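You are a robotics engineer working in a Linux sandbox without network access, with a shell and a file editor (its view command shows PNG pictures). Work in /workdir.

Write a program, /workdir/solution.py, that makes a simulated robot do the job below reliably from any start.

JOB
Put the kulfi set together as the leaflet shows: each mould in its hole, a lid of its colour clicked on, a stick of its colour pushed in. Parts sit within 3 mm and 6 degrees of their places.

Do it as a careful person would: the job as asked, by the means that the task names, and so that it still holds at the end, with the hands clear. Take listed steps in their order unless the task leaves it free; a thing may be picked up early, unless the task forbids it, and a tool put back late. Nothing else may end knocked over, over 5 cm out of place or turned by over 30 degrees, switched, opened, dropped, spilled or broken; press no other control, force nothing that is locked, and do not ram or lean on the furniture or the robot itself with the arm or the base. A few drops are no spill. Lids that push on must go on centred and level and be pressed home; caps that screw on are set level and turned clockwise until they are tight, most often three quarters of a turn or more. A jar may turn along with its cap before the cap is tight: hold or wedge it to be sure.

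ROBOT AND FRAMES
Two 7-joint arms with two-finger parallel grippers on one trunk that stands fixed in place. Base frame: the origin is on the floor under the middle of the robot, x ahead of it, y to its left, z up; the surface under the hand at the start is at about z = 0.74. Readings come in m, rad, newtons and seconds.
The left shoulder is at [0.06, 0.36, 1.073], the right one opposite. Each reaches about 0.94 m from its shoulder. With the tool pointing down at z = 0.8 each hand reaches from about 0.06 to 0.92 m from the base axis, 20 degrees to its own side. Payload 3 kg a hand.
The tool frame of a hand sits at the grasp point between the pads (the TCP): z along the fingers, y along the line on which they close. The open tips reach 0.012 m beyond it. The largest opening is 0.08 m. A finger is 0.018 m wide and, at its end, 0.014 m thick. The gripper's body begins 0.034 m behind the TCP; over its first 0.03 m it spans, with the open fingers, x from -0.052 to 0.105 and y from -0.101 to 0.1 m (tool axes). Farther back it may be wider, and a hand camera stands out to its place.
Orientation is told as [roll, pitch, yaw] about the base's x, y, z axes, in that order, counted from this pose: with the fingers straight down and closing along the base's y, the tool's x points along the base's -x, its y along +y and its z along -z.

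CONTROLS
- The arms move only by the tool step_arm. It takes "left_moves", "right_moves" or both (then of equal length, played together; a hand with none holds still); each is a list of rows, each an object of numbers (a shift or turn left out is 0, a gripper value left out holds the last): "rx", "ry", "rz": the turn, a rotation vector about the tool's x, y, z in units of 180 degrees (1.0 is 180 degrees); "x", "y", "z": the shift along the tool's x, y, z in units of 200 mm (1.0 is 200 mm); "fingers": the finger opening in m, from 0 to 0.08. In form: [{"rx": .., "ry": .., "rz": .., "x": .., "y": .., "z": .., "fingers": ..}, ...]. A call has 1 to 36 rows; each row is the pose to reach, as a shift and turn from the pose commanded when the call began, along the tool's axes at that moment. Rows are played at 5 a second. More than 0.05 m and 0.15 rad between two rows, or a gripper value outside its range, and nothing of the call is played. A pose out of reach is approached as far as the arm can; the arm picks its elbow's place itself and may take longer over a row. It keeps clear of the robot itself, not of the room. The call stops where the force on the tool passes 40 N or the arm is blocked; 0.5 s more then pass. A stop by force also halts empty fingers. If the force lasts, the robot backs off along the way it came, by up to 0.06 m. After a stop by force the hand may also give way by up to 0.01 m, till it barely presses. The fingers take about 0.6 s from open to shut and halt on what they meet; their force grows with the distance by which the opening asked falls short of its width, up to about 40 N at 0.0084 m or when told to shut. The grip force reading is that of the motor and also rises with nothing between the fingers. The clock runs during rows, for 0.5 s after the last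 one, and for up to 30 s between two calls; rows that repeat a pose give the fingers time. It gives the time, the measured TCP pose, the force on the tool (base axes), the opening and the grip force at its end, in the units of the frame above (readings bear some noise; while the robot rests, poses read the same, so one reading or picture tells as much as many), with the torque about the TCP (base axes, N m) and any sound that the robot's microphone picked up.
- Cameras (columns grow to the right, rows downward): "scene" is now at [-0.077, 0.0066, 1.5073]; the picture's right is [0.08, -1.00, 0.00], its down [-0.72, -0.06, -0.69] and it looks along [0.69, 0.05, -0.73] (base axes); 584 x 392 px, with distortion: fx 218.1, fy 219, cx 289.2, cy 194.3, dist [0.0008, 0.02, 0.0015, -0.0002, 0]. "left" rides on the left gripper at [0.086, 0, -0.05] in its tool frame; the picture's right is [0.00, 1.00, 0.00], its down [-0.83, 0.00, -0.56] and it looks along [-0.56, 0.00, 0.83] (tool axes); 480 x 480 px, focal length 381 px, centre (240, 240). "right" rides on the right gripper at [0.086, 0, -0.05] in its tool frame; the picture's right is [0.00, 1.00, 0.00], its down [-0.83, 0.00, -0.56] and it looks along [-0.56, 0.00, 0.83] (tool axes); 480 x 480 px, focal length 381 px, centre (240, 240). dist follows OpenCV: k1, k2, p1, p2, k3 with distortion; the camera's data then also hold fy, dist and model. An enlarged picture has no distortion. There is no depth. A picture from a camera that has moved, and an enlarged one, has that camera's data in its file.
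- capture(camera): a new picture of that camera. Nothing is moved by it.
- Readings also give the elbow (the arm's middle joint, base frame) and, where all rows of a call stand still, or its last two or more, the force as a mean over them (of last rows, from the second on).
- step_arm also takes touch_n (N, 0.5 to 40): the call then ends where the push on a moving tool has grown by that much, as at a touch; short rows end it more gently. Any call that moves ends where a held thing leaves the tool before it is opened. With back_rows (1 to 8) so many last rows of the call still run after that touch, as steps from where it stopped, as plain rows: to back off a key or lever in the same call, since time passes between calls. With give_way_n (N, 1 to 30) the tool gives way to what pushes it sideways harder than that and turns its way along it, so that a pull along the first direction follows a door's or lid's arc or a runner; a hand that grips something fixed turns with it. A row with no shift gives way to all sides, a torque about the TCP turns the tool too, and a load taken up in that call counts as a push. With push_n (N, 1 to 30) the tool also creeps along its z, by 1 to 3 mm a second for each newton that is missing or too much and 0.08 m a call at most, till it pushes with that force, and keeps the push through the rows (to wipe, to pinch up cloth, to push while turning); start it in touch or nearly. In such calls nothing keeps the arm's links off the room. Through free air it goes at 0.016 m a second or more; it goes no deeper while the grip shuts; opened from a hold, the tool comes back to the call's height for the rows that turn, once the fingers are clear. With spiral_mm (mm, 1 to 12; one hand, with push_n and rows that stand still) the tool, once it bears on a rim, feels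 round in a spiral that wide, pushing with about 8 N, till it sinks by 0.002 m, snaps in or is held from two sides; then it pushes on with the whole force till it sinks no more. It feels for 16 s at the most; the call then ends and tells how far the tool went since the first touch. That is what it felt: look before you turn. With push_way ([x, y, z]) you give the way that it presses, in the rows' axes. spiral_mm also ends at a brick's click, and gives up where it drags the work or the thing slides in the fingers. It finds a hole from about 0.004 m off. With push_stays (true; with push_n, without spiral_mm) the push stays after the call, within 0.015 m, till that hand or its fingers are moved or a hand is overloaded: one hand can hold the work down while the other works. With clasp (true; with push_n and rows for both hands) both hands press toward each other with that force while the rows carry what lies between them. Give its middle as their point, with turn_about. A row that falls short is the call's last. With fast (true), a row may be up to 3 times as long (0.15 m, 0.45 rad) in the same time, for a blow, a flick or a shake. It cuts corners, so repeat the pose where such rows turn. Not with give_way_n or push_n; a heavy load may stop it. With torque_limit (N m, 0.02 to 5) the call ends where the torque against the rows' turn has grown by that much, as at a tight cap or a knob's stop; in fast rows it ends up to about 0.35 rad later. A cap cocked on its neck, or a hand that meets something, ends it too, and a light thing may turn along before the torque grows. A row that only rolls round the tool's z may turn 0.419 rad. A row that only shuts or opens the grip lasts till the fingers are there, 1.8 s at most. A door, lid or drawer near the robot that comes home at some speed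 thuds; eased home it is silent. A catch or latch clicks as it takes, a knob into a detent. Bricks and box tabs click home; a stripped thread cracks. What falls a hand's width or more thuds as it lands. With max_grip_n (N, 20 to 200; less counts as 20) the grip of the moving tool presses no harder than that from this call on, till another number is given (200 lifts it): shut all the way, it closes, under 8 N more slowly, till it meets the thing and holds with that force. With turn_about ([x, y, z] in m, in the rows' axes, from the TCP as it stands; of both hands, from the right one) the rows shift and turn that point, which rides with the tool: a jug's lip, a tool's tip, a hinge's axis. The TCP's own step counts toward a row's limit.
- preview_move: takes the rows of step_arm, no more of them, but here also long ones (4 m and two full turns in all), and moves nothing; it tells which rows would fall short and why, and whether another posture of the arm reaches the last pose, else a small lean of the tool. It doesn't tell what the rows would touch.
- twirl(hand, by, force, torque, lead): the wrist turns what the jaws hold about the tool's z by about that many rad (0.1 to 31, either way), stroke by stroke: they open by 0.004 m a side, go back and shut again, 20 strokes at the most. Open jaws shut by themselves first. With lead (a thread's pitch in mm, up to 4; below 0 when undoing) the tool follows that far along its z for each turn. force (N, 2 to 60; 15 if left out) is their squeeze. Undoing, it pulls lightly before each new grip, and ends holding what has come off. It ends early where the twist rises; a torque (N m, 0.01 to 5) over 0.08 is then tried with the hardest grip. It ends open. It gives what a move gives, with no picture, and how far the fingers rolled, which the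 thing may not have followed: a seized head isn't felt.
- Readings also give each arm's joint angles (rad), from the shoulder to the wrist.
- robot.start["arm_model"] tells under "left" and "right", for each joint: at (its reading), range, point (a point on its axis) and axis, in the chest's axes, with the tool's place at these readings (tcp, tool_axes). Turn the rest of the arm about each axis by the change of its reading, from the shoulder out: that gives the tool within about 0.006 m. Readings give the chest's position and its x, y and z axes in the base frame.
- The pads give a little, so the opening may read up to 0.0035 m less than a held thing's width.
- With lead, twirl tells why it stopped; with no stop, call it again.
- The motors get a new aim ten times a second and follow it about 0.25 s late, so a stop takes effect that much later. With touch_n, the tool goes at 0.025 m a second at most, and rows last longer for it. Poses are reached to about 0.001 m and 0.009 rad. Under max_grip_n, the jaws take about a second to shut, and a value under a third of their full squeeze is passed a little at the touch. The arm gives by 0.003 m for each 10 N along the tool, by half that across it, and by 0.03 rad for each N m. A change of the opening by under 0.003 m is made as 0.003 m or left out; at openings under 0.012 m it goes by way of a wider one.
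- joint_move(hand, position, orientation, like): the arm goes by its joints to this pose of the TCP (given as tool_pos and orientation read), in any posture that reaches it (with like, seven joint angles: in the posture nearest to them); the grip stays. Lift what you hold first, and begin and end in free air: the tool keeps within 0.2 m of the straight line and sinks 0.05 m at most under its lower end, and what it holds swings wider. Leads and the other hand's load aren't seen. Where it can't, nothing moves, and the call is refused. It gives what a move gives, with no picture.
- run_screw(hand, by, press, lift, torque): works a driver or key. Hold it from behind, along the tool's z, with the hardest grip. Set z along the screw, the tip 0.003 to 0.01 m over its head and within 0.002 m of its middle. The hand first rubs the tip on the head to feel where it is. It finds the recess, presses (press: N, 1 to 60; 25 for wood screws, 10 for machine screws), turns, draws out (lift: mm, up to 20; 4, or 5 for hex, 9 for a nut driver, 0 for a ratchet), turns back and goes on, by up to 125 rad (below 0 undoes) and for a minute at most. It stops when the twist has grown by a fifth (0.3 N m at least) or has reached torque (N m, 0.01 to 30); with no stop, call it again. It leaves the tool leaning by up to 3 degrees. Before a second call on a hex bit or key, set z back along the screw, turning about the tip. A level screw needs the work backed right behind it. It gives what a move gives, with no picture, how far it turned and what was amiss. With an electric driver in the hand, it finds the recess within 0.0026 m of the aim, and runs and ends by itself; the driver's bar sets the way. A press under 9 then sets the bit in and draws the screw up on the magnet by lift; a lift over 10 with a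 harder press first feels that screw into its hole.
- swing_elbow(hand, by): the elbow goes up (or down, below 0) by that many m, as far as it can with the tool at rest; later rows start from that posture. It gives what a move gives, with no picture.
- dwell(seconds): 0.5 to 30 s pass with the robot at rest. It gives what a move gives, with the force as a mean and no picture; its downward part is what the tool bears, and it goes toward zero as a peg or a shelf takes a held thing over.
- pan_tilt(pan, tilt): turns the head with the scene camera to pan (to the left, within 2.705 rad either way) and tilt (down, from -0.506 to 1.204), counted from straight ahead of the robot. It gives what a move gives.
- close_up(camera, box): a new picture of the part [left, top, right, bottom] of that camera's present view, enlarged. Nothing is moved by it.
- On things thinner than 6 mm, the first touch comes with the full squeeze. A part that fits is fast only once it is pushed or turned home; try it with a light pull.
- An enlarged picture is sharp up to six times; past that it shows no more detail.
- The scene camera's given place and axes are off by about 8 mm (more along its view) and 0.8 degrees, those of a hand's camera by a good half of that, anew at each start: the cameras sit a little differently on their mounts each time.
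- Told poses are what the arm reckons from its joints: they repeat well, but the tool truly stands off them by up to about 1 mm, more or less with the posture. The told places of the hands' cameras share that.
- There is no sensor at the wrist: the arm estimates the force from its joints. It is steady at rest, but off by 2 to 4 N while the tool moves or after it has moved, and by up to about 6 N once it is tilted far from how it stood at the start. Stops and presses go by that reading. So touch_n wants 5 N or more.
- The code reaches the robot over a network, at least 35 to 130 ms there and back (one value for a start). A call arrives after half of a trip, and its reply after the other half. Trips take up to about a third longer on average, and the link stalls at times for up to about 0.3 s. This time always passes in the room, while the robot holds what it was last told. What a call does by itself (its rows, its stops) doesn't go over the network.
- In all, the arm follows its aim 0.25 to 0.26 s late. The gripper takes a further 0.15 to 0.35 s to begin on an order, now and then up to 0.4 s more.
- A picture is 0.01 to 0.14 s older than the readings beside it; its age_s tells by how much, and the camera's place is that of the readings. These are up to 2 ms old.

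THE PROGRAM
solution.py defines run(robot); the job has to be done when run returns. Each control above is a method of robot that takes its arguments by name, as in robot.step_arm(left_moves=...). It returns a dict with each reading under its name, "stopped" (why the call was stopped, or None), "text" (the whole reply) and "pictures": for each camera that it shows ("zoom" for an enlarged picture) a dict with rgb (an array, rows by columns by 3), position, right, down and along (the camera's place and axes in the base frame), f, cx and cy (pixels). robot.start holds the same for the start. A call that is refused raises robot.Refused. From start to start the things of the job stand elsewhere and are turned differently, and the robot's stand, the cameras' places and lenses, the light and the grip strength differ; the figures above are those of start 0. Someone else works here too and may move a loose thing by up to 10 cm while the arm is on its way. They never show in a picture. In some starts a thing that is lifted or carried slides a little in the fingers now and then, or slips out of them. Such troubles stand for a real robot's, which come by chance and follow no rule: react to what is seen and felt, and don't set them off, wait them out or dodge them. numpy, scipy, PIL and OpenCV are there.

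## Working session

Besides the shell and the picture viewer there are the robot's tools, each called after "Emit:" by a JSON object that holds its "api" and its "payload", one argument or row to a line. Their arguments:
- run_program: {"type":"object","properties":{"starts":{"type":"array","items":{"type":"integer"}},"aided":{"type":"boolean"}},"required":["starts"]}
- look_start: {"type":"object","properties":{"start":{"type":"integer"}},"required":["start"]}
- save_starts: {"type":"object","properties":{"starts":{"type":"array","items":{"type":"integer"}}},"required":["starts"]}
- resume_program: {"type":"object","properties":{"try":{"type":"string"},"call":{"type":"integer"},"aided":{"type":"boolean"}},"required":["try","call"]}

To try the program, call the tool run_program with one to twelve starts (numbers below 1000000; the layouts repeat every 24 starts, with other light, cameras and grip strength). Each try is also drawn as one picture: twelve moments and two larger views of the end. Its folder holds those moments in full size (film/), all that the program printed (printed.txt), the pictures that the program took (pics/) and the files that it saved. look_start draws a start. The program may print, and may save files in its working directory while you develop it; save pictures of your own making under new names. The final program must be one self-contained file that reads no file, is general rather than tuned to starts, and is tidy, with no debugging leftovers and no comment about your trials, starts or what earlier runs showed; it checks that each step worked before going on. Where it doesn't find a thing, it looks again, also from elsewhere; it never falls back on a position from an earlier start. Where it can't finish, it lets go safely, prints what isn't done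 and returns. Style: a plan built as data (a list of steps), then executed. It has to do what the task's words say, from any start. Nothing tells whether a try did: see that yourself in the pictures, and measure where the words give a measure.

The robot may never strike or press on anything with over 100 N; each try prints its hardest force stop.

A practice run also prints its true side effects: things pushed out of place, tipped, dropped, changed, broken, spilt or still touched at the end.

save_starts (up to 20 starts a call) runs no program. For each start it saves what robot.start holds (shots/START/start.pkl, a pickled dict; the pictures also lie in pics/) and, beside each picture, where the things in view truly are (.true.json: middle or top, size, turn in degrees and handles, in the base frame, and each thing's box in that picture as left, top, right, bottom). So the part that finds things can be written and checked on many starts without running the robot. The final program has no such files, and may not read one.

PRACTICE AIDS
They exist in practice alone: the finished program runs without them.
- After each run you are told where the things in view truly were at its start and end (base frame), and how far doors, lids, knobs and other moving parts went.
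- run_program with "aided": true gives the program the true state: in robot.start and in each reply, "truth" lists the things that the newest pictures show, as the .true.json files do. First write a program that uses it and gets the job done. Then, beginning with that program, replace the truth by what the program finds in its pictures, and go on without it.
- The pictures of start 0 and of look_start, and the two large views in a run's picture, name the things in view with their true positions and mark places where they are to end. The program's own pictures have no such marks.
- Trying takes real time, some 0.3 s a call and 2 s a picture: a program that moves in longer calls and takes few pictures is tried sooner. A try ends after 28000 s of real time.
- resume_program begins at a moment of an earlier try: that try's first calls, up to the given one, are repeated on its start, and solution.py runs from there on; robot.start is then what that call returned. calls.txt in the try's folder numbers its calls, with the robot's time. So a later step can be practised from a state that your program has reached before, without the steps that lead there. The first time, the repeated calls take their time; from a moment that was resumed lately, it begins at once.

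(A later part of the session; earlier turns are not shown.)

```bash
cd /workdir && cat src/e_job.py
```

```text
# ---------------------------------------------------------------- looking at the table

# Views of the whole table, for the left hand: the camera's x and y, and the yaw (degrees).
SURVEY = [(0.46, 0.00, 0), (0.60, 0.10, 10), (0.62, 0.32, 0), (0.50, 0.50, -10), (0.44, 0.26, 0)]
# Views round a point: yaw and tilt (degrees), how far to miss it (ahead, left), the tool's height.
ROUND_VIEWS = [(-70, 0, -0.03, 0, 0.15), (-30, -20, 0, 0.04, 0.16), (0, 12, -0.05, -0.03, 0.15),
               (35, -20, 0.02, -0.03, 0.19), (70, 0, 0, 0.03, 0.14), (0, 0, -0.06, 0, 0.21)]
SURE = 0.5                                       # the support that shows a thing to be there
IN_HAND = [0.005, 0.002, 0.005, 0.03, 0.2, 0]    # the slack of a held part, in the tool's axes
IN_SEAT = [0.0007, 0.0007, 0.004, 0.02, 0.02, 0]
KINDS = list(SHAPES)


class Bench:
    """What is known of the table, and the ways to find it out."""

    def __init__(self, robot):
        self.robot = robot
        self.hands = [Hand(robot, "left"), Hand(robot, "right")]
        self.stand = self.rack = self.leaflet = None
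        self.colours = []               # of the holes, in the order of HOLES
        self.parts = {}                 # those in sight that no hand holds, by kind and colour
        self.home = set()
        self.spots = np.zeros((0, 3))   # places on the table where a part may be put down
        self.surveys = 0
        self.surveyed = False           # nothing has been touched since the last survey

    def things(self, but=None):
        things = [self.stand, self.rack, self.leaflet, *self.parts.values()]
        return [thing for thing in things if thing and thing.key != but]

    def loose(self, *kinds):
        return [part for key, part in self.parts.items() if key not in self.home and part.kind in kinds]

    def holder(self):
        return next((hand for hand in self.hands if hand.load), None)

    def seat(self, key):
        kind, colour = key
        foot = self.stand.to_base(np.r_[HOLES[self.colours.index(colour)], SEATED_FOOT[kind]])
        return Thing(kind, colour, foot, sunk=0.0 if kind == "lid" else ENTRY[kind])

    def set_stand(self, stand):
        """While it is empty, the leaflet's top row goes to its far side."""
        yaw = stand.yaw + np.pi * (not self.home and stand.axes[0, 1] < 0)
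        self.stand = replace(stand, foot=np.r_[stand.foot[:2], TABLE], axes=turn(UP * yaw))
        self.parts.update({key: self.seat(key) for key in self.home})

    def park(self, hand):
        rest = Pose(np.array([0.36, 0.55 * hand.sign, 1.12]), DOWN)
        if length(hand.pose.at - rest.at) > 0.02:
            hand.travel(rest, self.things())

    def travel(self, hand, goal, fingers=None):
        self.park(self.hands[hand is self.hands[0]])
        hand.travel(goal, self.things(), fingers)

    def look(self, hand):
        return hand.look(self.things())

    def survey(self):
        """Pictures of the whole table, each time from somewhat else."""
        ahead, tilt = [(0.0, -14), (0.04, -8), (-0.04, -22)][self.surveys % 3]
        self.surveys += 1
        views = []
        for hand in sorted(self.hands, key=lambda hand: -hand.pose.at[0]):
            for x, y, yaw in SURVEY:
                axes = tool_axes(np.radians(yaw) * hand.sign, np.radians(tilt))
                camera = np.array([x + ahead, 0.02 + y * hand.sign, 1.21])
                self.travel(hand, Pose(camera - axes @ CAMERA_AT, axes), None if hand.load else 0.08)
                views.append(hand.look([]))
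        return views

    def look_round(self, hand, point):
        """Close pictures of a point from several sides."""
        views = []
        for yaw, tilt, ahead, left, height in ROUND_VIEWS:
            axes = tool_axes(np.radians(yaw), np.radians(tilt))
            sight, camera = axes @ CAMERA_AXES[:, 2], axes @ CAMERA_AT
            at = point + turn(UP * np.radians(yaw)) @ [ahead, left, 0] - camera
            at += sight * (TABLE + height - at[2]) / sight[2]
            for back in (0.0, 0.04, 0.08, 0.14):
                pose = hand.over(Pose(at - back * unit(at - hand.shoulder), axes), floor_over(self.things()))
                room = clearance(pose.at + BODY_CLOUD @ axes.T, self.things()).min()
                if min(hand.spare_reach(pose.at, axes), room) > 0.015:
                    self.travel(hand, pose, None if hand.load else 0.08)
                    views.append(hand.look([]))
                    break
        return views

    def learn_table(self):
        """Calibrates the hand cameras on what they see, reads the leaflet and finds the set."""
        far = self.survey()
        stand = find_stand(far)
        maps = paint_maps(far, [stand])
        parts = [find_upright(key, far, maps) for key in itertools.product(KINDS[:2], COLOURS)]
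        parts = [part for part in parts if part]
        if not parts:
            raise Trouble("no parts are in sight")
        close = []
        for hand in self.hands[::-1]:
            nearest = min(parts, key=lambda part: length(part.foot - [0.62, 0.27 * hand.sign, TABLE]))
            close.append(self.look_round(hand, nearest.middle))
        views = far + close[0] + close[1]
        things = fit([stand] + parts, views, resting, (0.012, 0.008, 0.005, 0.003, 0.0015, 0.001), mounts=True)
        for own in close:
            supports = [thing.support for thing in fit(things, own, resting, (0.003, 0.0015, 0.001, 0.001), mounts=True)]
            if sum(share > 0.7 for share in supports) < 2:
                raise Trouble("the cameras could not be calibrated")

        readings = [reading for reading in map(read_leaflet, views) if reading]
        if not readings or any(colours != readings[0][0] for colours, _ in readings):
            raise Trouble("the leaflet could not be read")
        self.colours, self.leaflet = readings[0]
        self.set_stand(things[0])
        self.parts = {}
        self.find_all(far)
        hull = cv2.convexHull(np.float32([thing.foot[:2] for thing in self.things()]))
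        self.spots = np.array([(x, y, TABLE) for x in np.arange(*WORK_AREA[:2], 0.02)
                               for y in np.arange(*WORK_AREA[2:], 0.02)
                               if cv2.pointPolygonTest(hull, (x, y), True) > -0.01])

    def find_all(self, views):
        """Makes sure of everything that is known, and looks for the rest."""
        self.rack = find_rack(views)
        self.find_stand_again(views)
        for view in views:
            view.scene = [self.stand, self.rack]
        kept = fit(self.loose(*KINDS), views, resting) if self.loose(*KINDS) else []
        self.parts = {part.key: part for part in kept if part.support > SURE}
        self.check_seated(views)
        maps = paint_maps(views, self.things())
        for key in self.missing():
            part = find_upright(key, views, maps)
            if part and part.support > 0.65:
                self.parts[key] = part
        for key in self.missing():
            self.search(key, views)
        self.surveyed = True

    def missing(self):
        held = [hand.load.key for hand in self.hands if hand.load]
        return [key for key in itertools.product(KINDS, COLOURS) if key not in self.parts and key not in held]

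    def find_stand_again(self, views):
        """Of its old place and the likeliest new one, either way round, the one that it and its parts bear out."""
        found = find_stand(views)
        options = []
        for stand in (self.stand, found, replace(found, axes=turn(UP * np.pi) @ found.axes)):
            self.set_stand(stand)
            for view in views:
                view.scene = [self.stand] + [self.seat(key) for key in self.home]
            self.set_stand(fit([self.stand], views, resting, (0.003, 0.0015, 0.001))[0])
            seated = [support(self.seat(key), views, 0.003) for key in self.home]
            options.append((self.stand.support + sum(seated), self.stand))
        evidence, stand = max(options, key=lambda option: option[0])
        self.set_stand(stand)
        if evidence < SURE:
            raise Moved("the stand was not found")

    def check_seated(self, views):
        """Strikes off the parts, from the top of each stack down, that do not show in their seats."""
        for key in sorted(self.home, key=lambda key: -KINDS.index(key[0])):
            if key[0] != "mould" or ("lid", key[1]) not in self.home:
                for view in views:
                    view.scene = [self.stand] + [self.seat(other) for other in self.home]
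                seat = self.seat(key)
                part = fit([seat], views, [0.002, 0.002, 0.002, 0.02, 0.02, 0], (0.003, 0.0015, 0.001))[0]
                if part.support < 0.8 * SURE or length(part.foot - seat.foot) > 0.006:
                    self.home.remove(key)
        self.parts.update({key: self.seat(key) for key in self.home})

    def search(self, key, views):
        """Looks closely at each unexplained spot of the part's colour."""
        for point in find_paint(key[1], views, paint_maps(views, self.things())):
            hand = min(self.hands, key=lambda hand: length(point - hand.shoulder) + 0.15 * bool(hand.load))
            close = self.look_round(hand, point)
            part = find_fallen(key, point, close, paint_maps(close, self.things()))
            if part and part.support > 0.8 * SURE:
                self.parts[key] = part
                return

    def sight(self, hand, thing, needed=True):
        """The thing as a new picture shows it.  Unless it is needed, it may be hidden."""
        view = self.look(hand)
        if not needed and view.shows(np.vstack(pieces(thing)), thing.key).mean() < 0.4:
            return thing
        seen = fit([thing], [view], close_by)[0]
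        if seen.support < SURE:
            raise Moved(f"the {thing.name} is not where it was")
        view.scene = self.things(but=thing.key) + [seen]
        if needed and not self.surveyed and stray_paint(view, seen.middle):
            raise Moved(f"something has come near the {thing.name}")
        return seen

    def measure_load(self, hand, view):
        """Measures how the part sits in the fingers, also after it has slid or turned there."""
        held, axes = hand.held, hand.pose.axes
        best = fit([held], [view], IN_HAND, frame=axes)[0]
        if best.support < 0.8:
            guesses = [best]
            for x, z, angle in itertools.product((-0.007, 0, 0.007), (-0.006, 0.003, 0.012), (-0.3, 0, 0.3)):
                pose = Pose(hand.pose.at + axes @ [x, 0, z], axes @ turn([0, angle, 0]))
                guesses.append(pose.to_base(hand.load))
            guesses = fit(guesses, [view], IN_HAND, (0.008, 0.006, 0.003, 0.0015, 0.001), axes)
            other = max(guesses, key=lambda guess: guess.support)
            best = other if other.support > best.support + 0.05 else best
        if best.support < SURE:
            raise Trouble(f"the {held.name} does not show in the fingers")
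        hand.load = hand.pose.to_tool(best)

    def measure_seat(self, key, view):
        """Where the part has to go: a mould by the stand, the others by the part that takes them."""
        seat = self.seat(key)
        below = self.stand if key[0] == "mould" else self.seat((KINDS[KINDS.index(key[0]) - 1], key[1]))
        seen = fit([below], [view], close_by)[0]
        if seen.support < SURE:
            raise Moved(f"the {below.name} is not where it was")
        if key[0] == "mould":
            self.set_stand(seen)
        return replace(seat, foot=seen.to_base((seat.foot - below.foot) @ below.axes))


# ---------------------------------------------------------------- handling

GRIP_FORCE = {"mould": 28, "lid": 200, "stick": 200}           # N; 200 is the full squeeze
PRESS_FORCE = {"mould": 10, "lid": 26, "stick": 14}
LOOK_HEIGHT = {"mould": 0.107, "lid": 0.075, "stick": 0.107}   # of a held part over its seat
# Where a part is tried in turn: off its measured seat, along the hand's heading and across it.
TRIES = [(0, 0), (0, 0), (0.0012, 0), (-0.0012, 0), (0, 0.0012), (0, -0.0012)]


class Job(Bench):
    """The ways to take parts and to fit them."""

    def backed(self, hand, pose, height):
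        """The pose drawn back along the fingers, to where the camera sees its place from above the things."""
        height = max(height, hand.over(pose, floor_over(self.things())).at[2] - pose.at[2])
        return pose.shifted(pose.axes[:, 2] * height / pose.axes[2, 2])

    def rise(self, hand):
        hand.go([hand.over(hand.pose, floor_over(self.things()))], step=0.025)

    def pick(self, grasp):
        hand, pose, part = grasp.hand, grasp.pose, self.parts[grasp.load.key]
        self.travel(hand, self.backed(hand, pose, 0.09), grasp.width + 2 * PICK_MARGIN)
        for stage, height in enumerate((max(heights(part)[1] + 0.028, pose.at[2]), pose.at[2], None)):
            seen = self.sight(hand, part, needed=stage == 0)
            between = (pose.at - part.foot) @ part.axis
            pose = pose.shifted((seen.at(between) - part.at(between)) * [1, 1, 0])
            part = self.parts[part.key] = seen
            if height:
                hand.lower(pose.at_height(height))
        if length((pose.at - hand.pose.at)[:2]) > 0.001:
            hand.lower(pose.at_height(hand.pose.at[2]))
        self.surveyed = False
        hand.fingers(0.0, GRIP_FORCE[part.kind])
        if not -0.005 < hand.gap - grasp.width < 0.002:
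            hand.fingers(grasp.width + 2 * PICK_MARGIN)
            raise Moved(f"the fingers did not close on the {part.name}")
        load = hand.pose.to_tool(replace(self.parts.pop(part.key), sunk=0.0))
        load.foot[1] -= load.at(between)[1]
        hand.load, hand.width = load, grasp.width
        self.rise(hand)
        self.measure_load(hand, self.look(hand))

    def release(self, hand):
        part, hand.load = hand.held, None
        self.parts[part.key] = part
        hand.fingers(hand.width + 2 * RELEASE_MARGIN)
        self.rise(hand)

    def put_down(self, transfer):
        """Sets the load down on the table."""
        hand, goal = transfer.grasp.hand, transfer.goal
        self.travel(hand, self.backed(hand, hand.placing(goal, transfer.axes), 0.09))
        view = self.look(hand)
        self.measure_load(hand, view)
        if not self.surveyed and stray_paint(view, goal.middle):
            raise Moved(f"something lies where the {goal.name} was to go")
        pose = hand.placing(goal, transfer.axes)
        hand.lower(pose.shifted(0.008 * UP))
        hand.follow([pose.shifted(-0.006 * UP)], step=0.003, touch_n=TOUCH)
        self.surveyed = False
        self.release(hand)
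        self.parts[goal.key] = self.sight(hand, goal)

    def insert(self, transfer):
        """Lines the load up with its seat, lowers it in, presses it home and looks at it."""
        hand, key = transfer.grasp.hand, transfer.goal.key
        kind = key[0]
        yaw = turn(UP * bearing(transfer.axes[:, 1]))
        for ahead, across in TRIES:
            look = self.backed(hand, hand.placing(self.seat(key), transfer.axes), LOOK_HEIGHT[kind])
            if kind == "stick":   # so that it does not show against its own lid
                look = look.shifted(0.035 * yaw[:, 0] * np.sign(yaw[:, 0] @ (hand.shoulder - look.at)))
            self.travel(hand, look)
            view = self.look(hand)
            self.measure_load(hand, view)
            seat = self.measure_seat(key, view)
            pose = hand.placing(seat, transfer.axes).shifted(yaw @ [across, ahead, 0])
            if angle_between(pose.axes[:, 2], transfer.axes[:, 2]) > 0.1:
                return   # it has turned in the fingers, so the way has to be planned anew
            above, measured = pose.at_height(hand.pose.at[2]), hand.load
            hand.go([above, above, pose.shifted(UP * (ENTRY[kind] + 0.008))], within=0.0005, step=0.02)
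            self.measure_load(hand, self.look(hand))
            if length(hand.load.foot - measured.foot) > 0.003:
                continue
            hand.load = measured
            if hand.follow([pose.shifted(-0.008 * UP)], step=0.01, touch_n=TOUCH):
                if hand.held.foot[2] - seat.foot[2] < (0.004 if kind == "lid" else 0.012):
                    break
        else:
            raise Trouble(f"the {seat.name} does not go in")
        self.surveyed = False
        clicked = self.press(hand, PRESS_FORCE[kind])
        self.release(hand)
        part = self.parts[key] = fit([seat], [self.look(hand)], IN_SEAT)[0]
        if part.support < SURE:
            raise Moved(f"the {seat.name} does not show in its seat")
        if part.foot[2] - seat.foot[2] > 0.0025 or (kind == "lid" and not clicked):
            self.press_from_above(part)
        self.home.add(key)
        self.parts[key] = self.seat(key)

    @staticmethod
    def press(hand, force):
        """Presses straight down; tells whether a click has been heard."""
        heard = hand.heard
        hand.follow([hand.pose.shifted(-0.03 * UP)], step=0.0015, touch_n=force)
        return "snap" in heard + hand.heard

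    def press_from_above(self, part):
        """Presses a part home with the shut fingertips."""
        things = self.things(but=part.key)
        tips = part.at(HEIGHT[part.kind])
        options = []
        for hand, tilt in itertools.product(self.hands, TILTS[::2]):
            axes = tool_axes(YAWS, tilt)
            at = tips - axes @ [0.009 * np.sign(round(tilt, 2)), 0, 0.012]
            costs = awkwardness(hand, at, YAWS, tilt, 0.0, things)
            options.append(Grasp(hand, costs.min(), Pose(at[costs.argmin()], axes[costs.argmin()]), 0.0, part))
        best = cheapest(options)
        hand = best.hand
        self.travel(hand, self.backed(hand, best.pose, 0.06), 0.0)
        seen = self.sight(hand, part)
        hand.lower(best.pose.shifted(seen.foot - part.foot + 0.006 * UP))
        clicked = self.press(hand, PRESS_FORCE[part.kind] + 6)
        self.rise(hand)
        if part.kind == "lid" and not clicked:
            raise Trouble(f"the {part.name} did not click")

    # ------------------------------------------------------------ choosing the way

    def grasps(self, key, things):
        hand = self.holder()
        if hand:
            return [Grasp(hand, 0.0, hand.pose, hand.width, hand.load)]
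        if key not in self.parts:
            raise Moved(f"the {key[1]} {key[0]} is not in sight")
        return [grasp for hand in self.hands for grasp in grasps(hand, self.parts[key], things)]

    def detour(self, key, future=()):
        """The easiest transfer to a free spot of the table from where the part can go on."""
        things = self.things(but=key)
        options = self.grasps(key, things)
        if not options or key[0] == "stick":
            return None
        later = things + list(future)
        room = clearance(self.spots, later, 0.14)
        spans = np.array([length((self.spots - hand.shoulder)[:, :2]) for hand in self.hands])
        found = []
        for lean in (0.0, np.pi / 2):   # what lies upside down is first laid on its side
            for hand, span in zip(self.hands, spans):
                own = [grasp for grasp in options if grasp.hand is hand]
                merit = room - 0.3 * (spans.max(0) - 0.76).clip(0) - 0.3 * (span - 0.7).clip(0)
                merit[(span > 0.77) | (room < RADIUS[key[0]] + 0.025)] = -np.inf
                for _ in range(4 if own else 0):
                    spot = self.spots[merit.argmax()]
                    upright = Thing(*key, spot)
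                    goal = set_on_table(upright.posed(spot, turn([0, lean, 0]) @ UP))
                    there = np.isfinite(merit.max()) and best_transfer(own, goal, things)
                    if there:
                        again = [grasp for other in self.hands for grasp in grasps(other, there.goal, later)]
                        onward = best_transfer(again, upright if lean else self.seat(key), later)
                        found.append(onward and replace(there, cost=there.cost + onward.cost + 1))
                    merit[length(self.spots - spot) < 0.07] = -np.inf
            if any(found) or (key in self.parts and self.parts[key].lean < 1.8):
                break
        return cheapest(found)

    def move_aside(self, key, future=()):
        for _ in range(2):
            transfer = self.detour(key, future)
            if not transfer:
                raise Trouble(f"found no way to move the {key[1]} {key[0]} aside")
            if self.holder():
                return self.put_down(transfer)
            self.pick(transfer.grasp)

    def free_hands(self, but=None):
        if self.holder() and self.holder().load.key != but:
            self.move_aside(self.holder().load.key)

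    # ------------------------------------------------------------ the steps

    def draw_stand_near(self):
        """Brings the stand to where both hands reach its holes, if they do not already."""
        self.free_hands()
        fixtures = [self.rack, self.leaflet] + self.loose("stick")
        for _ in range(len(self.parts)):
            shift, twist, blocking = plan_stand(self.stand, self.hands, fixtures, self.loose("mould", "lid"))
            if not blocking:
                break
            way = [replace(self.stand, foot=foot, axes=turn(UP * yaw))
                   for foot, yaw in zip(*stand_way(self.stand, shift, twist))]
            self.move_aside(blocking[0].key, way[2::2])
        if length(shift) + abs(twist) < 1e-6:
            return
        hand, poses = plan_stand_grasp(self.stand, shift, twist, self.hands, self.things(but=self.stand.key))
        held = poses[0].to_tool(self.stand)
        self.travel(hand, self.backed(hand, poses[0], 0.10), STAND_OPENING)
        stand = self.stand
        for height in (0.03, 0.0):
            stand = self.sight(hand, stand)
            axes = stand.axes @ held.axes.T
            hand.lower(Pose(stand.foot - axes @ held.foot, axes).at_height(poses[0].at[2] + height))
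        self.surveyed = False
        hand.fingers(0.0)
        if not 0.029 < hand.gap < 0.040:
            hand.fingers(STAND_OPENING)
            raise Moved("the fingers did not close on the stand")
        try:
            hand.go([pose.shifted(0.004 * UP) for pose in [hand.pose] + poses[1:]], step=0.015)
            hand.follow([hand.pose.shifted(-0.012 * UP)], step=0.003, touch_n=TOUCH)
        finally:
            self.set_stand(hand.pose.to_base(held))
            hand.fingers(STAND_OPENING)
        hand.go([hand.pose.shifted(0.1 * UP)], step=0.025)
        self.set_stand(self.sight(hand, self.stand))

    def clear_stand(self):
        """Moves away the lids that the filled stand would keep the hands from."""
        self.free_hands()
        moulds = [self.seat(("mould", colour)) for colour in self.colours]
        for lid in self.loose("lid"):
            if length(lid.foot - self.stand.foot) < 0.25:
                things = [thing for thing in self.things(but=lid.key) if thing.kind != "mould"] + moulds
                if min((grasp.cost for grasp in self.grasps(lid.key, things)), default=np.inf) > 1.2:
                    transfer = self.detour(lid.key, moulds)
                    if transfer:
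                        self.move_aside(lid.key, moulds)

    def assemble(self, kind, colour):
        key = kind, colour
        self.free_hands(but=key)
        for _ in range(10):
            things = self.things(but=key)
            direct = best_transfer(self.grasps(key, things), self.seat(key), things)
            transfer = direct if direct and direct.cost < 2.0 else cheapest([direct, self.detour(key)])
            if not transfer:
                break
            if not self.holder():
                self.pick(transfer.grasp)
            elif transfer is direct:
                self.insert(transfer)
            else:
                self.put_down(transfer)
            if key in self.home:
                return
        raise Trouble(f"found no way to bring the {colour} {kind} to its seat")

    def check_set(self):
        """Looks the finished set over from all round."""
        hand = min(self.hands, key=lambda hand: length(self.stand.foot - hand.shoulder))
        views = self.look_round(hand, self.stand.at(0.09))
        count = len(self.home)
        self.find_stand_again(views)
        self.check_seated(views)
        if len(self.home) < count:
            raise Moved("a part is no longer in its seat")
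```

```bash
cd /workdir && cat src/f_run.py dev/tail.py dev/build.sh dev/lib.py dev/show.py dev/multi.py; cat dev/truth.txt | head -60
```

```text
# ---------------------------------------------------------------- the plan

ATTEMPTS = 6   # at each step


@dataclass
class Step:
    text: str
    action: callable
    part: tuple = ()   # the kind and colour of the part that it fits
    done: bool = False
    failures: int = 0

    def is_done(self, job):
        return self.part in job.home if self.part else self.done


def make_plan(colours):
    """The leaflet's steps: moulds, lids, sticks; of each the far row, then the near one, from the right."""
    order = colours[2::-1] + colours[:2:-1]
    return [Step("draw the stand into reach", Job.draw_stand_near),
            Step("clear the lids away from the stand", Job.clear_stand),
            *[Step(f"fit the {colour} {kind}", Job.assemble, (kind, colour)) for kind in KINDS for colour in order],
            Step("check the finished set", Job.check_set)]


def carry_out(job, plan):
    """Does the first open step, again and again; gives the steps that stay open."""
    look_again = False
    while True:
        remaining = [step for step in plan if not step.is_done(job)]
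        if not remaining or remaining[0].failures == ATTEMPTS:
            return remaining
        step = remaining[0]
        try:
            if look_again:
                job.find_all(job.survey())
                look_again = False
            else:
                step.action(job, *step.part)
                step.done = True
        except (Trouble, job.robot.Refused) as trouble:
            print(f"{step.text}: {trouble}")
            step.failures += 1
            look_again = bool(job.colours) and job.spots.size > 0


def run(robot):
    job = Job(robot)
    remaining = carry_out(job, [Step("find the set and read the leaflet", Job.learn_table)])
    remaining = remaining or carry_out(job, make_plan(job.colours))
    for hand in job.hands:
        job.park(hand)
    print("Not done: " + "; ".join(step.text for step in remaining) if remaining else "The kulfi set is put together.")


# ================= dev logging (not in the final program)
import pickle, time, sys
np.set_printoptions(precision=1, suppress=True, linewidth=200)
_T = {}; _S = dict(clock=0, pic=0, depth=0); _VIEWS = []
import builtins
_LINES = []
def _log(*a): _LINES.append(" ".join(map(str, (f"[{_S['clock']:.0f}s p{_S['pic']}]", *a))))
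def print(*a): _log('!!', *a); builtins.print(_LINES[-1][:150])
def _true(thing):
    return _T.get("kulfi stand" if thing.kind == "stand" else thing.name)
def _err(thing):
    t = _true(thing)
    return "" if t is None else f"err{(thing.middle - t['centre']) * 1e3}"
class _Robot:
    def __init__(s, r): s.r = r; s.start = r.start; s.Refused = r.Refused
    def __getattr__(s, name):
        def call(**kw):
            o = getattr(s.r, name)(**kw)
            if 'clock' in o: _S['clock'] = o['clock']
            if name == 'capture':
                _S['pic'] += 1; _T.clear()
                for t in o.get('truth') or []: _T[t['name']] = t
            if name == 'step_arm':
                side = 'left' if 'left_moves' in kw else 'right'
                if (o['stopped'] or o.get('heard')):
                    st = (o['stopped'] or '')
                    st = 'touch' if 'as much as was asked' in st else st
                    _log('   stop', st, kw.get('touch_n'), 'heard', o.get('heard'), 'z %.4f' % o[side + '_tool_pos'][2], 'F', o[side + '_contact_force'], 'gap', o[side + '_finger_gap'])
            return o
        return call
def _wrap(cls, name, before=None, after=None):
    f = getattr(cls, name)
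    def g(*a, **k):
        if before: before(*a, **k)
        r = f(*a, **k)
        if after: after(r, *a, **k)
        return r
    setattr(cls, name, g)
def _ang(axes):
    y, p, r = Rotation.from_matrix(axes @ DOWN).as_euler('ZYX', degrees=True); return f"yaw {y:.0f} tilt {-p:.0f}"
_wrap(Job, 'pick', before=lambda j, g: _log('PICK', g.load.name, g.hand.side, 'cost %.2f' % g.cost, 'w %.0f' % (g.width * 1e3), 'at', j.parts[g.load.key].foot * 1e3, 'lean %.0f' % np.degrees(j.parts[g.load.key].lean), _ang(g.pose.axes)))
_wrap(Job, 'insert', before=lambda j, t: _log(' INSERT cost %.2f' % t.cost, t.goal.foot * 1e3, _ang(t.axes)))
_wrap(Job, 'put_down', before=lambda j, t: _log(' PUT cost %.2f' % t.cost, t.goal.foot * 1e3, 'lean %.0f' % np.degrees(t.goal.lean), _ang(t.axes)))
_wrap(Job, 'press_from_above', before=lambda j, p: print(' PRESS ABOVE', p.name, p.foot * 1e3))
_wrap(Bench, 'sight', after=lambda r, j, hand, thing, **k: _log('   sight', thing.name, 'sup %.2f' % r.support, 'shift', (r.foot - thing.foot) * 1e3, _err(r)))
def _ml(r, j, hand, view):
    d = (hand.load.foot - _S['load'].foot) * 1e3
    _log('   load sup %.2f' % hand.load.support, 'moved %.1f' % length(d), 'foot', hand.load.foot * 1e3, 'axis', np.degrees(hand.load.axis[:2]), _err(hand.held))
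_wrap(Bench, 'measure_load', before=lambda j, hand, view: _S.update(load=hand.load), after=_ml)
_wrap(Bench, 'measure_seat', after=lambda r, j, key, view: _log('   seat off', (r.foot - j.seat(key).foot) * 1e3, _err(r)[:0]))
_wrap(Bench, 'find_all', before=lambda j, v: _log('FIND ALL'), after=lambda r, j, v: _log('   found; weak', [(t.name, round(float(t.support), 2)) for t in [j.stand, j.rack] + j.loose(*KINDS) if t.support < 0.7], 'missing', j.missing(), 'home', len(j.home)))
def _se(r, j, key, v):
    p = j.parts.get(key); t = p and _true(p)
    print('SEARCH', key, p and ('sup %.2f lean %.0f' % (p.support, np.degrees(p.lean)), p.middle * 1e3, _err(p), t and t.get('tilt')))
_wrap(Bench, 'search', after=_se)
_fit = fit
def fit(things, views, slack, *a, **k):
    r = _fit(things, views, slack, *a, **k)
    if slack is IN_SEAT: _log('   seated sup %.2f' % r[0].support, (r[0].foot - things[0].foot) * 1e3, 'lean %.1f' % np.degrees(r[0].lean))
    return r
_plan_stand = plan_stand
def plan_stand(*a):
    r = _plan_stand(*a); _log('STAND', a[0].foot * 1e3, '%.0f' % np.degrees(a[0].yaw), 'shift', r[0] * 1e3, 'twist %.0f' % np.degrees(r[1]), [p.name for p in r[2]]); return r
_look = Hand.look
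def _look2(hand, scene):
    v = _look(hand, scene); _VIEWS.append(dict(n=_S['pic'], side=hand.side, gap=hand.gap, mount=hand.mount.copy(), load=hand.load and vars(hand.load).copy(), truth=dict(_T), things=[vars(t).copy() for t in _S['job'].things()])); return v
Hand.look = _look2
_make_plan = make_plan
def make_plan(colours):
    j = _S['job']
    _log('LEARNT', colours, [(h.mount * 1e3).round(1).tolist() for h in j.hands]); _log('   sup', [round(float(t.support), 2) for t in j.things()])
    pickle.dump([vars(t) for t in j.things()], open('things.pkl', 'wb'))
    return _make_plan(colours)
_wrap(Bench, '__init__', after=lambda r, j, robot: _S.update(job=j))
_run = run
def run(robot):
    t0 = time.process_time()
    try:
        _run(_Robot(robot))
    finally:
        pickle.dump(_VIEWS, open('views.pkl', 'wb')); print('END cpu %.0f' % (time.process_time() - t0), 'home', len(_S['job'].home))
        open('log.txt', 'w').write("\n".join(_LINES) + "\n")
#!/bin/bash
cd /workdir
cat src/[a-z]_*.py > solution.py
if [ "$1" = dev ]; then cat dev/tail.py >> solution.py; fi
python -m py_compile solution.py && wc -l solution.py
import sys,pickle,time,glob,json,os
exec(''.join(open(f).read() for f in sorted(glob.glob('/workdir/src/[a-z]_*.py'))))
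np.set_printoptions(precision=2,suppress=True,linewidth=170)
class Run:
    def __init__(s,name):
        s.dir=glob.glob(f'/workdir/runs/{name}*')[0]
        s.V=pickle.load(open(s.dir+'/views.pkl','rb'))
        s.files=[f for f in sorted(glob.glob(s.dir+'/pics/*.png'),key=lambda f:int(os.path.basename(f).split('_')[0])) if not os.path.basename(f).startswith('000_')]
    def view(s,n,mount=None):
        e=s.V[n-1]; f=s.files[n-1]; p=json.load(open(f[:-3]+'json')); p['rgb']=cv2.imread(f)[...,::-1]
        return View(p,(e['mount'].copy() if mount is None else mount),e['gap'],list(s.things(n).values()),s.load(n))
    def mounts(s): return {e['side']:e['mount'].copy() for e in s.V}
    def things(s,n): return {t.name:t for t in (Thing(**d) for d in s.V[n-1]['things'])}
    def load(s,n): return s.V[n-1]['load'] and Thing(**s.V[n-1]['load'])
    def truth(s,n): return s.V[n-1]['truth']
def overlay(v,things,scale=1,reach=0.001,tag=''):
    im=cv2.resize(np.uint8(np.clip(v.rgb*110,0,255))[...,::-1],None,fx=scale,fy=scale,interpolation=cv2.INTER_CUBIC).copy()
    for t in things:
        if t.kind in('rack','leaflet'): continue
        P,n,o,ok=find_edges(t,v,reach)
        if len(P)==0: continue
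        for p,k in zip(v.project(P),ok):
            cv2.circle(im,tuple(np.int32(np.round((p+0.5)*scale-0.5))),1,(255,255,0) if k else (0,0,255),-1)
    im=im[::-1,::-1].copy(); cv2.putText(im,str(tag),(5,im.shape[0]-8),0,0.6,(0,255,255),1)
    return im
def sheet(ims,n=3,name='v'):
    ims=list(ims)
    while len(ims)%n: ims.append(np.zeros_like(ims[0]))
    cv2.imwrite(f'/workdir/dev/{name}.png',np.vstack([np.hstack(ims[i:i+n]) for i in range(0,len(ims),n)]))
exec(open('/workdir/dev/lib.py').read())
r=Run(sys.argv[1]); plain='-p' in sys.argv; ns=[int(a) for a in sys.argv[2:] if a!='-p']; ims=[]
for n in ns:
    v=r.view(n); th=list(r.things(n).values())+([v.tool.to_base(r.load(n))] if r.load(n) else [])
    ims.append(overlay(v,[] if plain else th,tag=n))
sheet(ims,min(3,len(ims)))
exec(open('/workdir/dev/lib.py').read())
# usage: multi.py run:n[:name] ...
ims=[]
for a in sys.argv[1:]:
    run,n,*name=a.split(':'); r=Run(run); n=int(n); v=r.view(n); T=r.things(n)
    if not name: th=[]
    elif name[0]=='load': th=fit([v.tool.to_base(r.load(n))],[v],[0.004, 0.002, 0.004, 0.03, 0.15, 0], frame=v.tool.axes)
    elif name[0]=='all': th=list(T.values())
    else: th=fit([T[name[0].replace('_',' ')]],[v],resting)
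    ims.append(overlay(v,th,tag=a+(' %.2f'%th[0].support if len(th)==1 else '')))
sheet(ims,min(3,len(ims)))
0 [0.5035, 0.3296, 1.0091] [0.4809, -0.0646, 1.0439] [-0.0001, -0.0, 1.0731] [0.077, 0.812] (392, 584, 3) 381.4 381.4
    kulfi stand [0.727, 0.124, 0.765] [0.216, 0.14, 0.05] 165.0 0 [0.74, 0.79]
    red mould [0.816, 0.291, 0.78] [0.042, 0.042, 0.08] -116.0 0 [0.74, 0.82]
    red stick [0.501, 0.108, 0.791] [0.013, 0.013, 0.092] -86.0 2 [0.745, 0.837]
    yellow mould [0.625, 0.464, 0.78] [0.042, 0.042, 0.08] -18.0 0 [0.74, 0.82]
    yellow stick [0.49, 0.242, 0.791] [0.013, 0.013, 0.092] -86.0 2 [0.745, 0.837]
    green mould [0.551, 0.481, 0.78] [0.042, 0.042, 0.08] -22.0 0 [0.74, 0.82]
    green stick [0.504, 0.063, 0.791] [0.013, 0.013, 0.092] -86.0 2 [0.745, 0.837]
    blue mould [0.726, 0.268, 0.78] [0.042, 0.042, 0.08] 44.0 0 [0.74, 0.82]
    blue stick [0.497, 0.153, 0.791] [0.013, 0.013, 0.092] -86.0 2 [0.745, 0.837]
    pink mould [0.567, 0.326, 0.78] [0.042, 0.042, 0.08] 30.0 0 [0.74, 0.82]
    pink stick [0.508, 0.018, 0.791] [0.013, 0.013, 0.092] -86.0 2 [0.745, 0.837]
    purple mould [0.779, 0.382, 0.78] [0.042, 0.042, 0.08] -51.0 0 [0.74, 0.82]
    purple stick [0.494, 0.197, 0.791] [0.013, 0.013, 0.092] -86.0 2 [0.745, 0.837]
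    red lid [0.65, -0.173, 0.749] [0.05, 0.05, 0.018] -175.0 0 [0.74, 0.758]
    yellow lid [0.502, -0.179, 0.749] [0.05, 0.05, 0.018] -103.0 0 [0.74, 0.758]
    green lid [0.781, -0.273, 0.749] [0.05, 0.05, 0.018] 92.0 0 [0.74, 0.758]
1 [0.603, 0.2677, 1.0147] [0.5917, -0.2515, 1.0741] [-0.0, 0.0, 1.0731] [-0.031, 0.773] (392, 584, 3) 381.4 381.4
    kulfi stand [0.806, 0.02, 0.765] [0.216, 0.14, 0.05] 165.0 0 [0.74, 0.79]
    red mould [0.67, 0.276, 0.78] [0.042, 0.042, 0.08] -94.0 0 [0.74, 0.82]
    red stick [0.575, -0.042, 0.791] [0.013, 0.013, 0.092] -98.0 2 [0.745, 0.837]
    yellow mould [0.649, 0.208, 0.78] [0.042, 0.042, 0.08] -179.0 0 [0.74, 0.82]
    yellow stick [0.595, 0.091, 0.791] [0.013, 0.013, 0.092] -98.0 2 [0.745, 0.837]
    green mould [0.765, 0.189, 0.78] [0.042, 0.042, 0.08] 177.0 0 [0.74, 0.82]
    green stick [0.569, -0.087, 0.791] [0.013, 0.013, 0.092] -98.0 2 [0.745, 0.837]
    blue mould [0.832, 0.336, 0.78] [0.042, 0.042, 0.08] -3.0 0 [0.74, 0.82]
    blue stick [0.582, 0.002, 0.791] [0.013, 0.013, 0.092] -98.0 2 [0.745, 0.837]
    pink mould [0.749, 0.368, 0.78] [0.042, 0.042, 0.08] 34.0 0 [0.74, 0.82]
    pink stick [0.563, -0.131, 0.791] [0.013, 0.013, 0.092] -98.0 2 [0.745, 0.837]
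    purple mould [0.568, 0.277, 0.78] [0.042, 0.042, 0.08] -96.0 0 [0.74, 0.82]
    purple stick [0.588, 0.047, 0.791] [0.013, 0.013, 0.092] -98.0 2 [0.745, 0.837]
    red lid [0.897, -0.198, 0.749] [0.05, 0.05, 0.018] 156.0 0 [0.74, 0.758]
    yellow lid [0.928, -0.325, 0.749] [0.05, 0.05, 0.018] 140.0 0 [0.74, 0.758]
    green lid [0.679, -0.141, 0.749] [0.05, 0.05, 0.018] -96.0 0 [0.74, 0.758]
2 [0.5938, 0.3607, 1.0459] [0.6221, -0.1226, 1.036] [0.0001, -0.0, 1.0729] [0.333, 0.641] (392, 584, 3) 381.4 381.4
    kulfi stand [0.789, 0.126, 0.765] [0.216, 0.14, 0.05] 97.0 0 [0.74, 0.79]
    red mould [0.663, 0.267, 0.78] [0.042, 0.042, 0.08] -75.0 0 [0.74, 0.82]
    red stick [0.549, 0.011, 0.791] [0.013, 0.013, 0.092] -90.0 2 [0.745, 0.837]
    yellow mould [0.615, 0.424, 0.78] [0.042, 0.042, 0.08] -17.0 0 [0.74, 0.82]
    yellow stick [0.549, 0.146, 0.791] [0.013, 0.013, 0.092] -90.0 2 [0.745, 0.837]
    green mould [0.616, 0.136, 0.78] [0.042, 0.042, 0.08] 178.0 0 [0.74, 0.82]
    green stick [0.549, -0.034, 0.791] [0.013, 0.013, 0.092] -90.0 2 [0.745, 0.837]
    blue mould [0.549, 0.293, 0.78] [0.042, 0.042, 0.08] -52.0 0 [0.74, 0.82]
    blue stick [0.549, 0.056, 0.791] [0.013, 0.013, 0.092] -90.0 2 [0.745, 0.837]
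    pink mould [0.477, 0.078, 0.78] [0.042, 0.042, 0.08] -174.0 0 [0.74, 0.82]
    pink stick [0.549, -0.079, 0.791] [0.013, 0.013, 0.092] -90.0 2 [0.745, 0.837]
    purple mould [0.76, 0.3, 0.78] [0.042, 0.042, 0.08] 7.0 0 [0.74, 0.82]
    purple stick [0.549, 0.101, 0.791] [0.013, 0.013, 0.092] -90.0 2 [0.745, 0.837]
    red lid [0.666, -0.163, 0.749] [0.05, 0.05, 0.018] -94.0 0 [0.74, 0.758]
    yellow lid [0.64, -0.237, 0.749] [0.05, 0.05, 0.018] -98.0 0 [0.74, 0.758]
    green lid [0.861, -0.396, 0.749] [0.05, 0.05, 0.018] 40.0 0 [0.74, 0.758]
3 [0.5862, 0.2898, 1.075] [0.6592, -0.2117, 1.0863] [0.0001, 0.0001, 1.0729] [0.031, 0.815] (392, 584, 3) 381.4 381.4
    kulfi stand [0.728, 0.043, 0.765] [0.216, 0.14, 0.05] -23.0 0 [0.74, 0.79]
    red mould [0.721, 0.248, 0.78] [0.042, 0.042, 0.08] -168.0 0 [0.74, 0.82]
    red stick [0.507, -0.035, 0.791] [0.013, 0.013, 0.092] -98.0 2 [0.745, 0.837]
    yellow mould [0.642, 0.313, 0.78] [0.042, 0.042, 0.08] -106.0 0 [0.74, 0.82]
    yellow stick [0.525, 0.099, 0.791] [0.013, 0.013, 0.092] -98.0 2 [0.745, 0.837]
    green mould [0.847, 0.2, 0.78] [0.042, 0.042, 0.08] -176.0 0 [0.74, 0.82]
    green stick [0.501, -0.08, 0.791] [0.013, 0.013, 0.092] -98.0 2 [0.745, 0.837]
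    blue mould [0.657, 0.449, 0.78] [0.042, 0.042, 0.08] -99.0 0 [0.74, 0.82]
```

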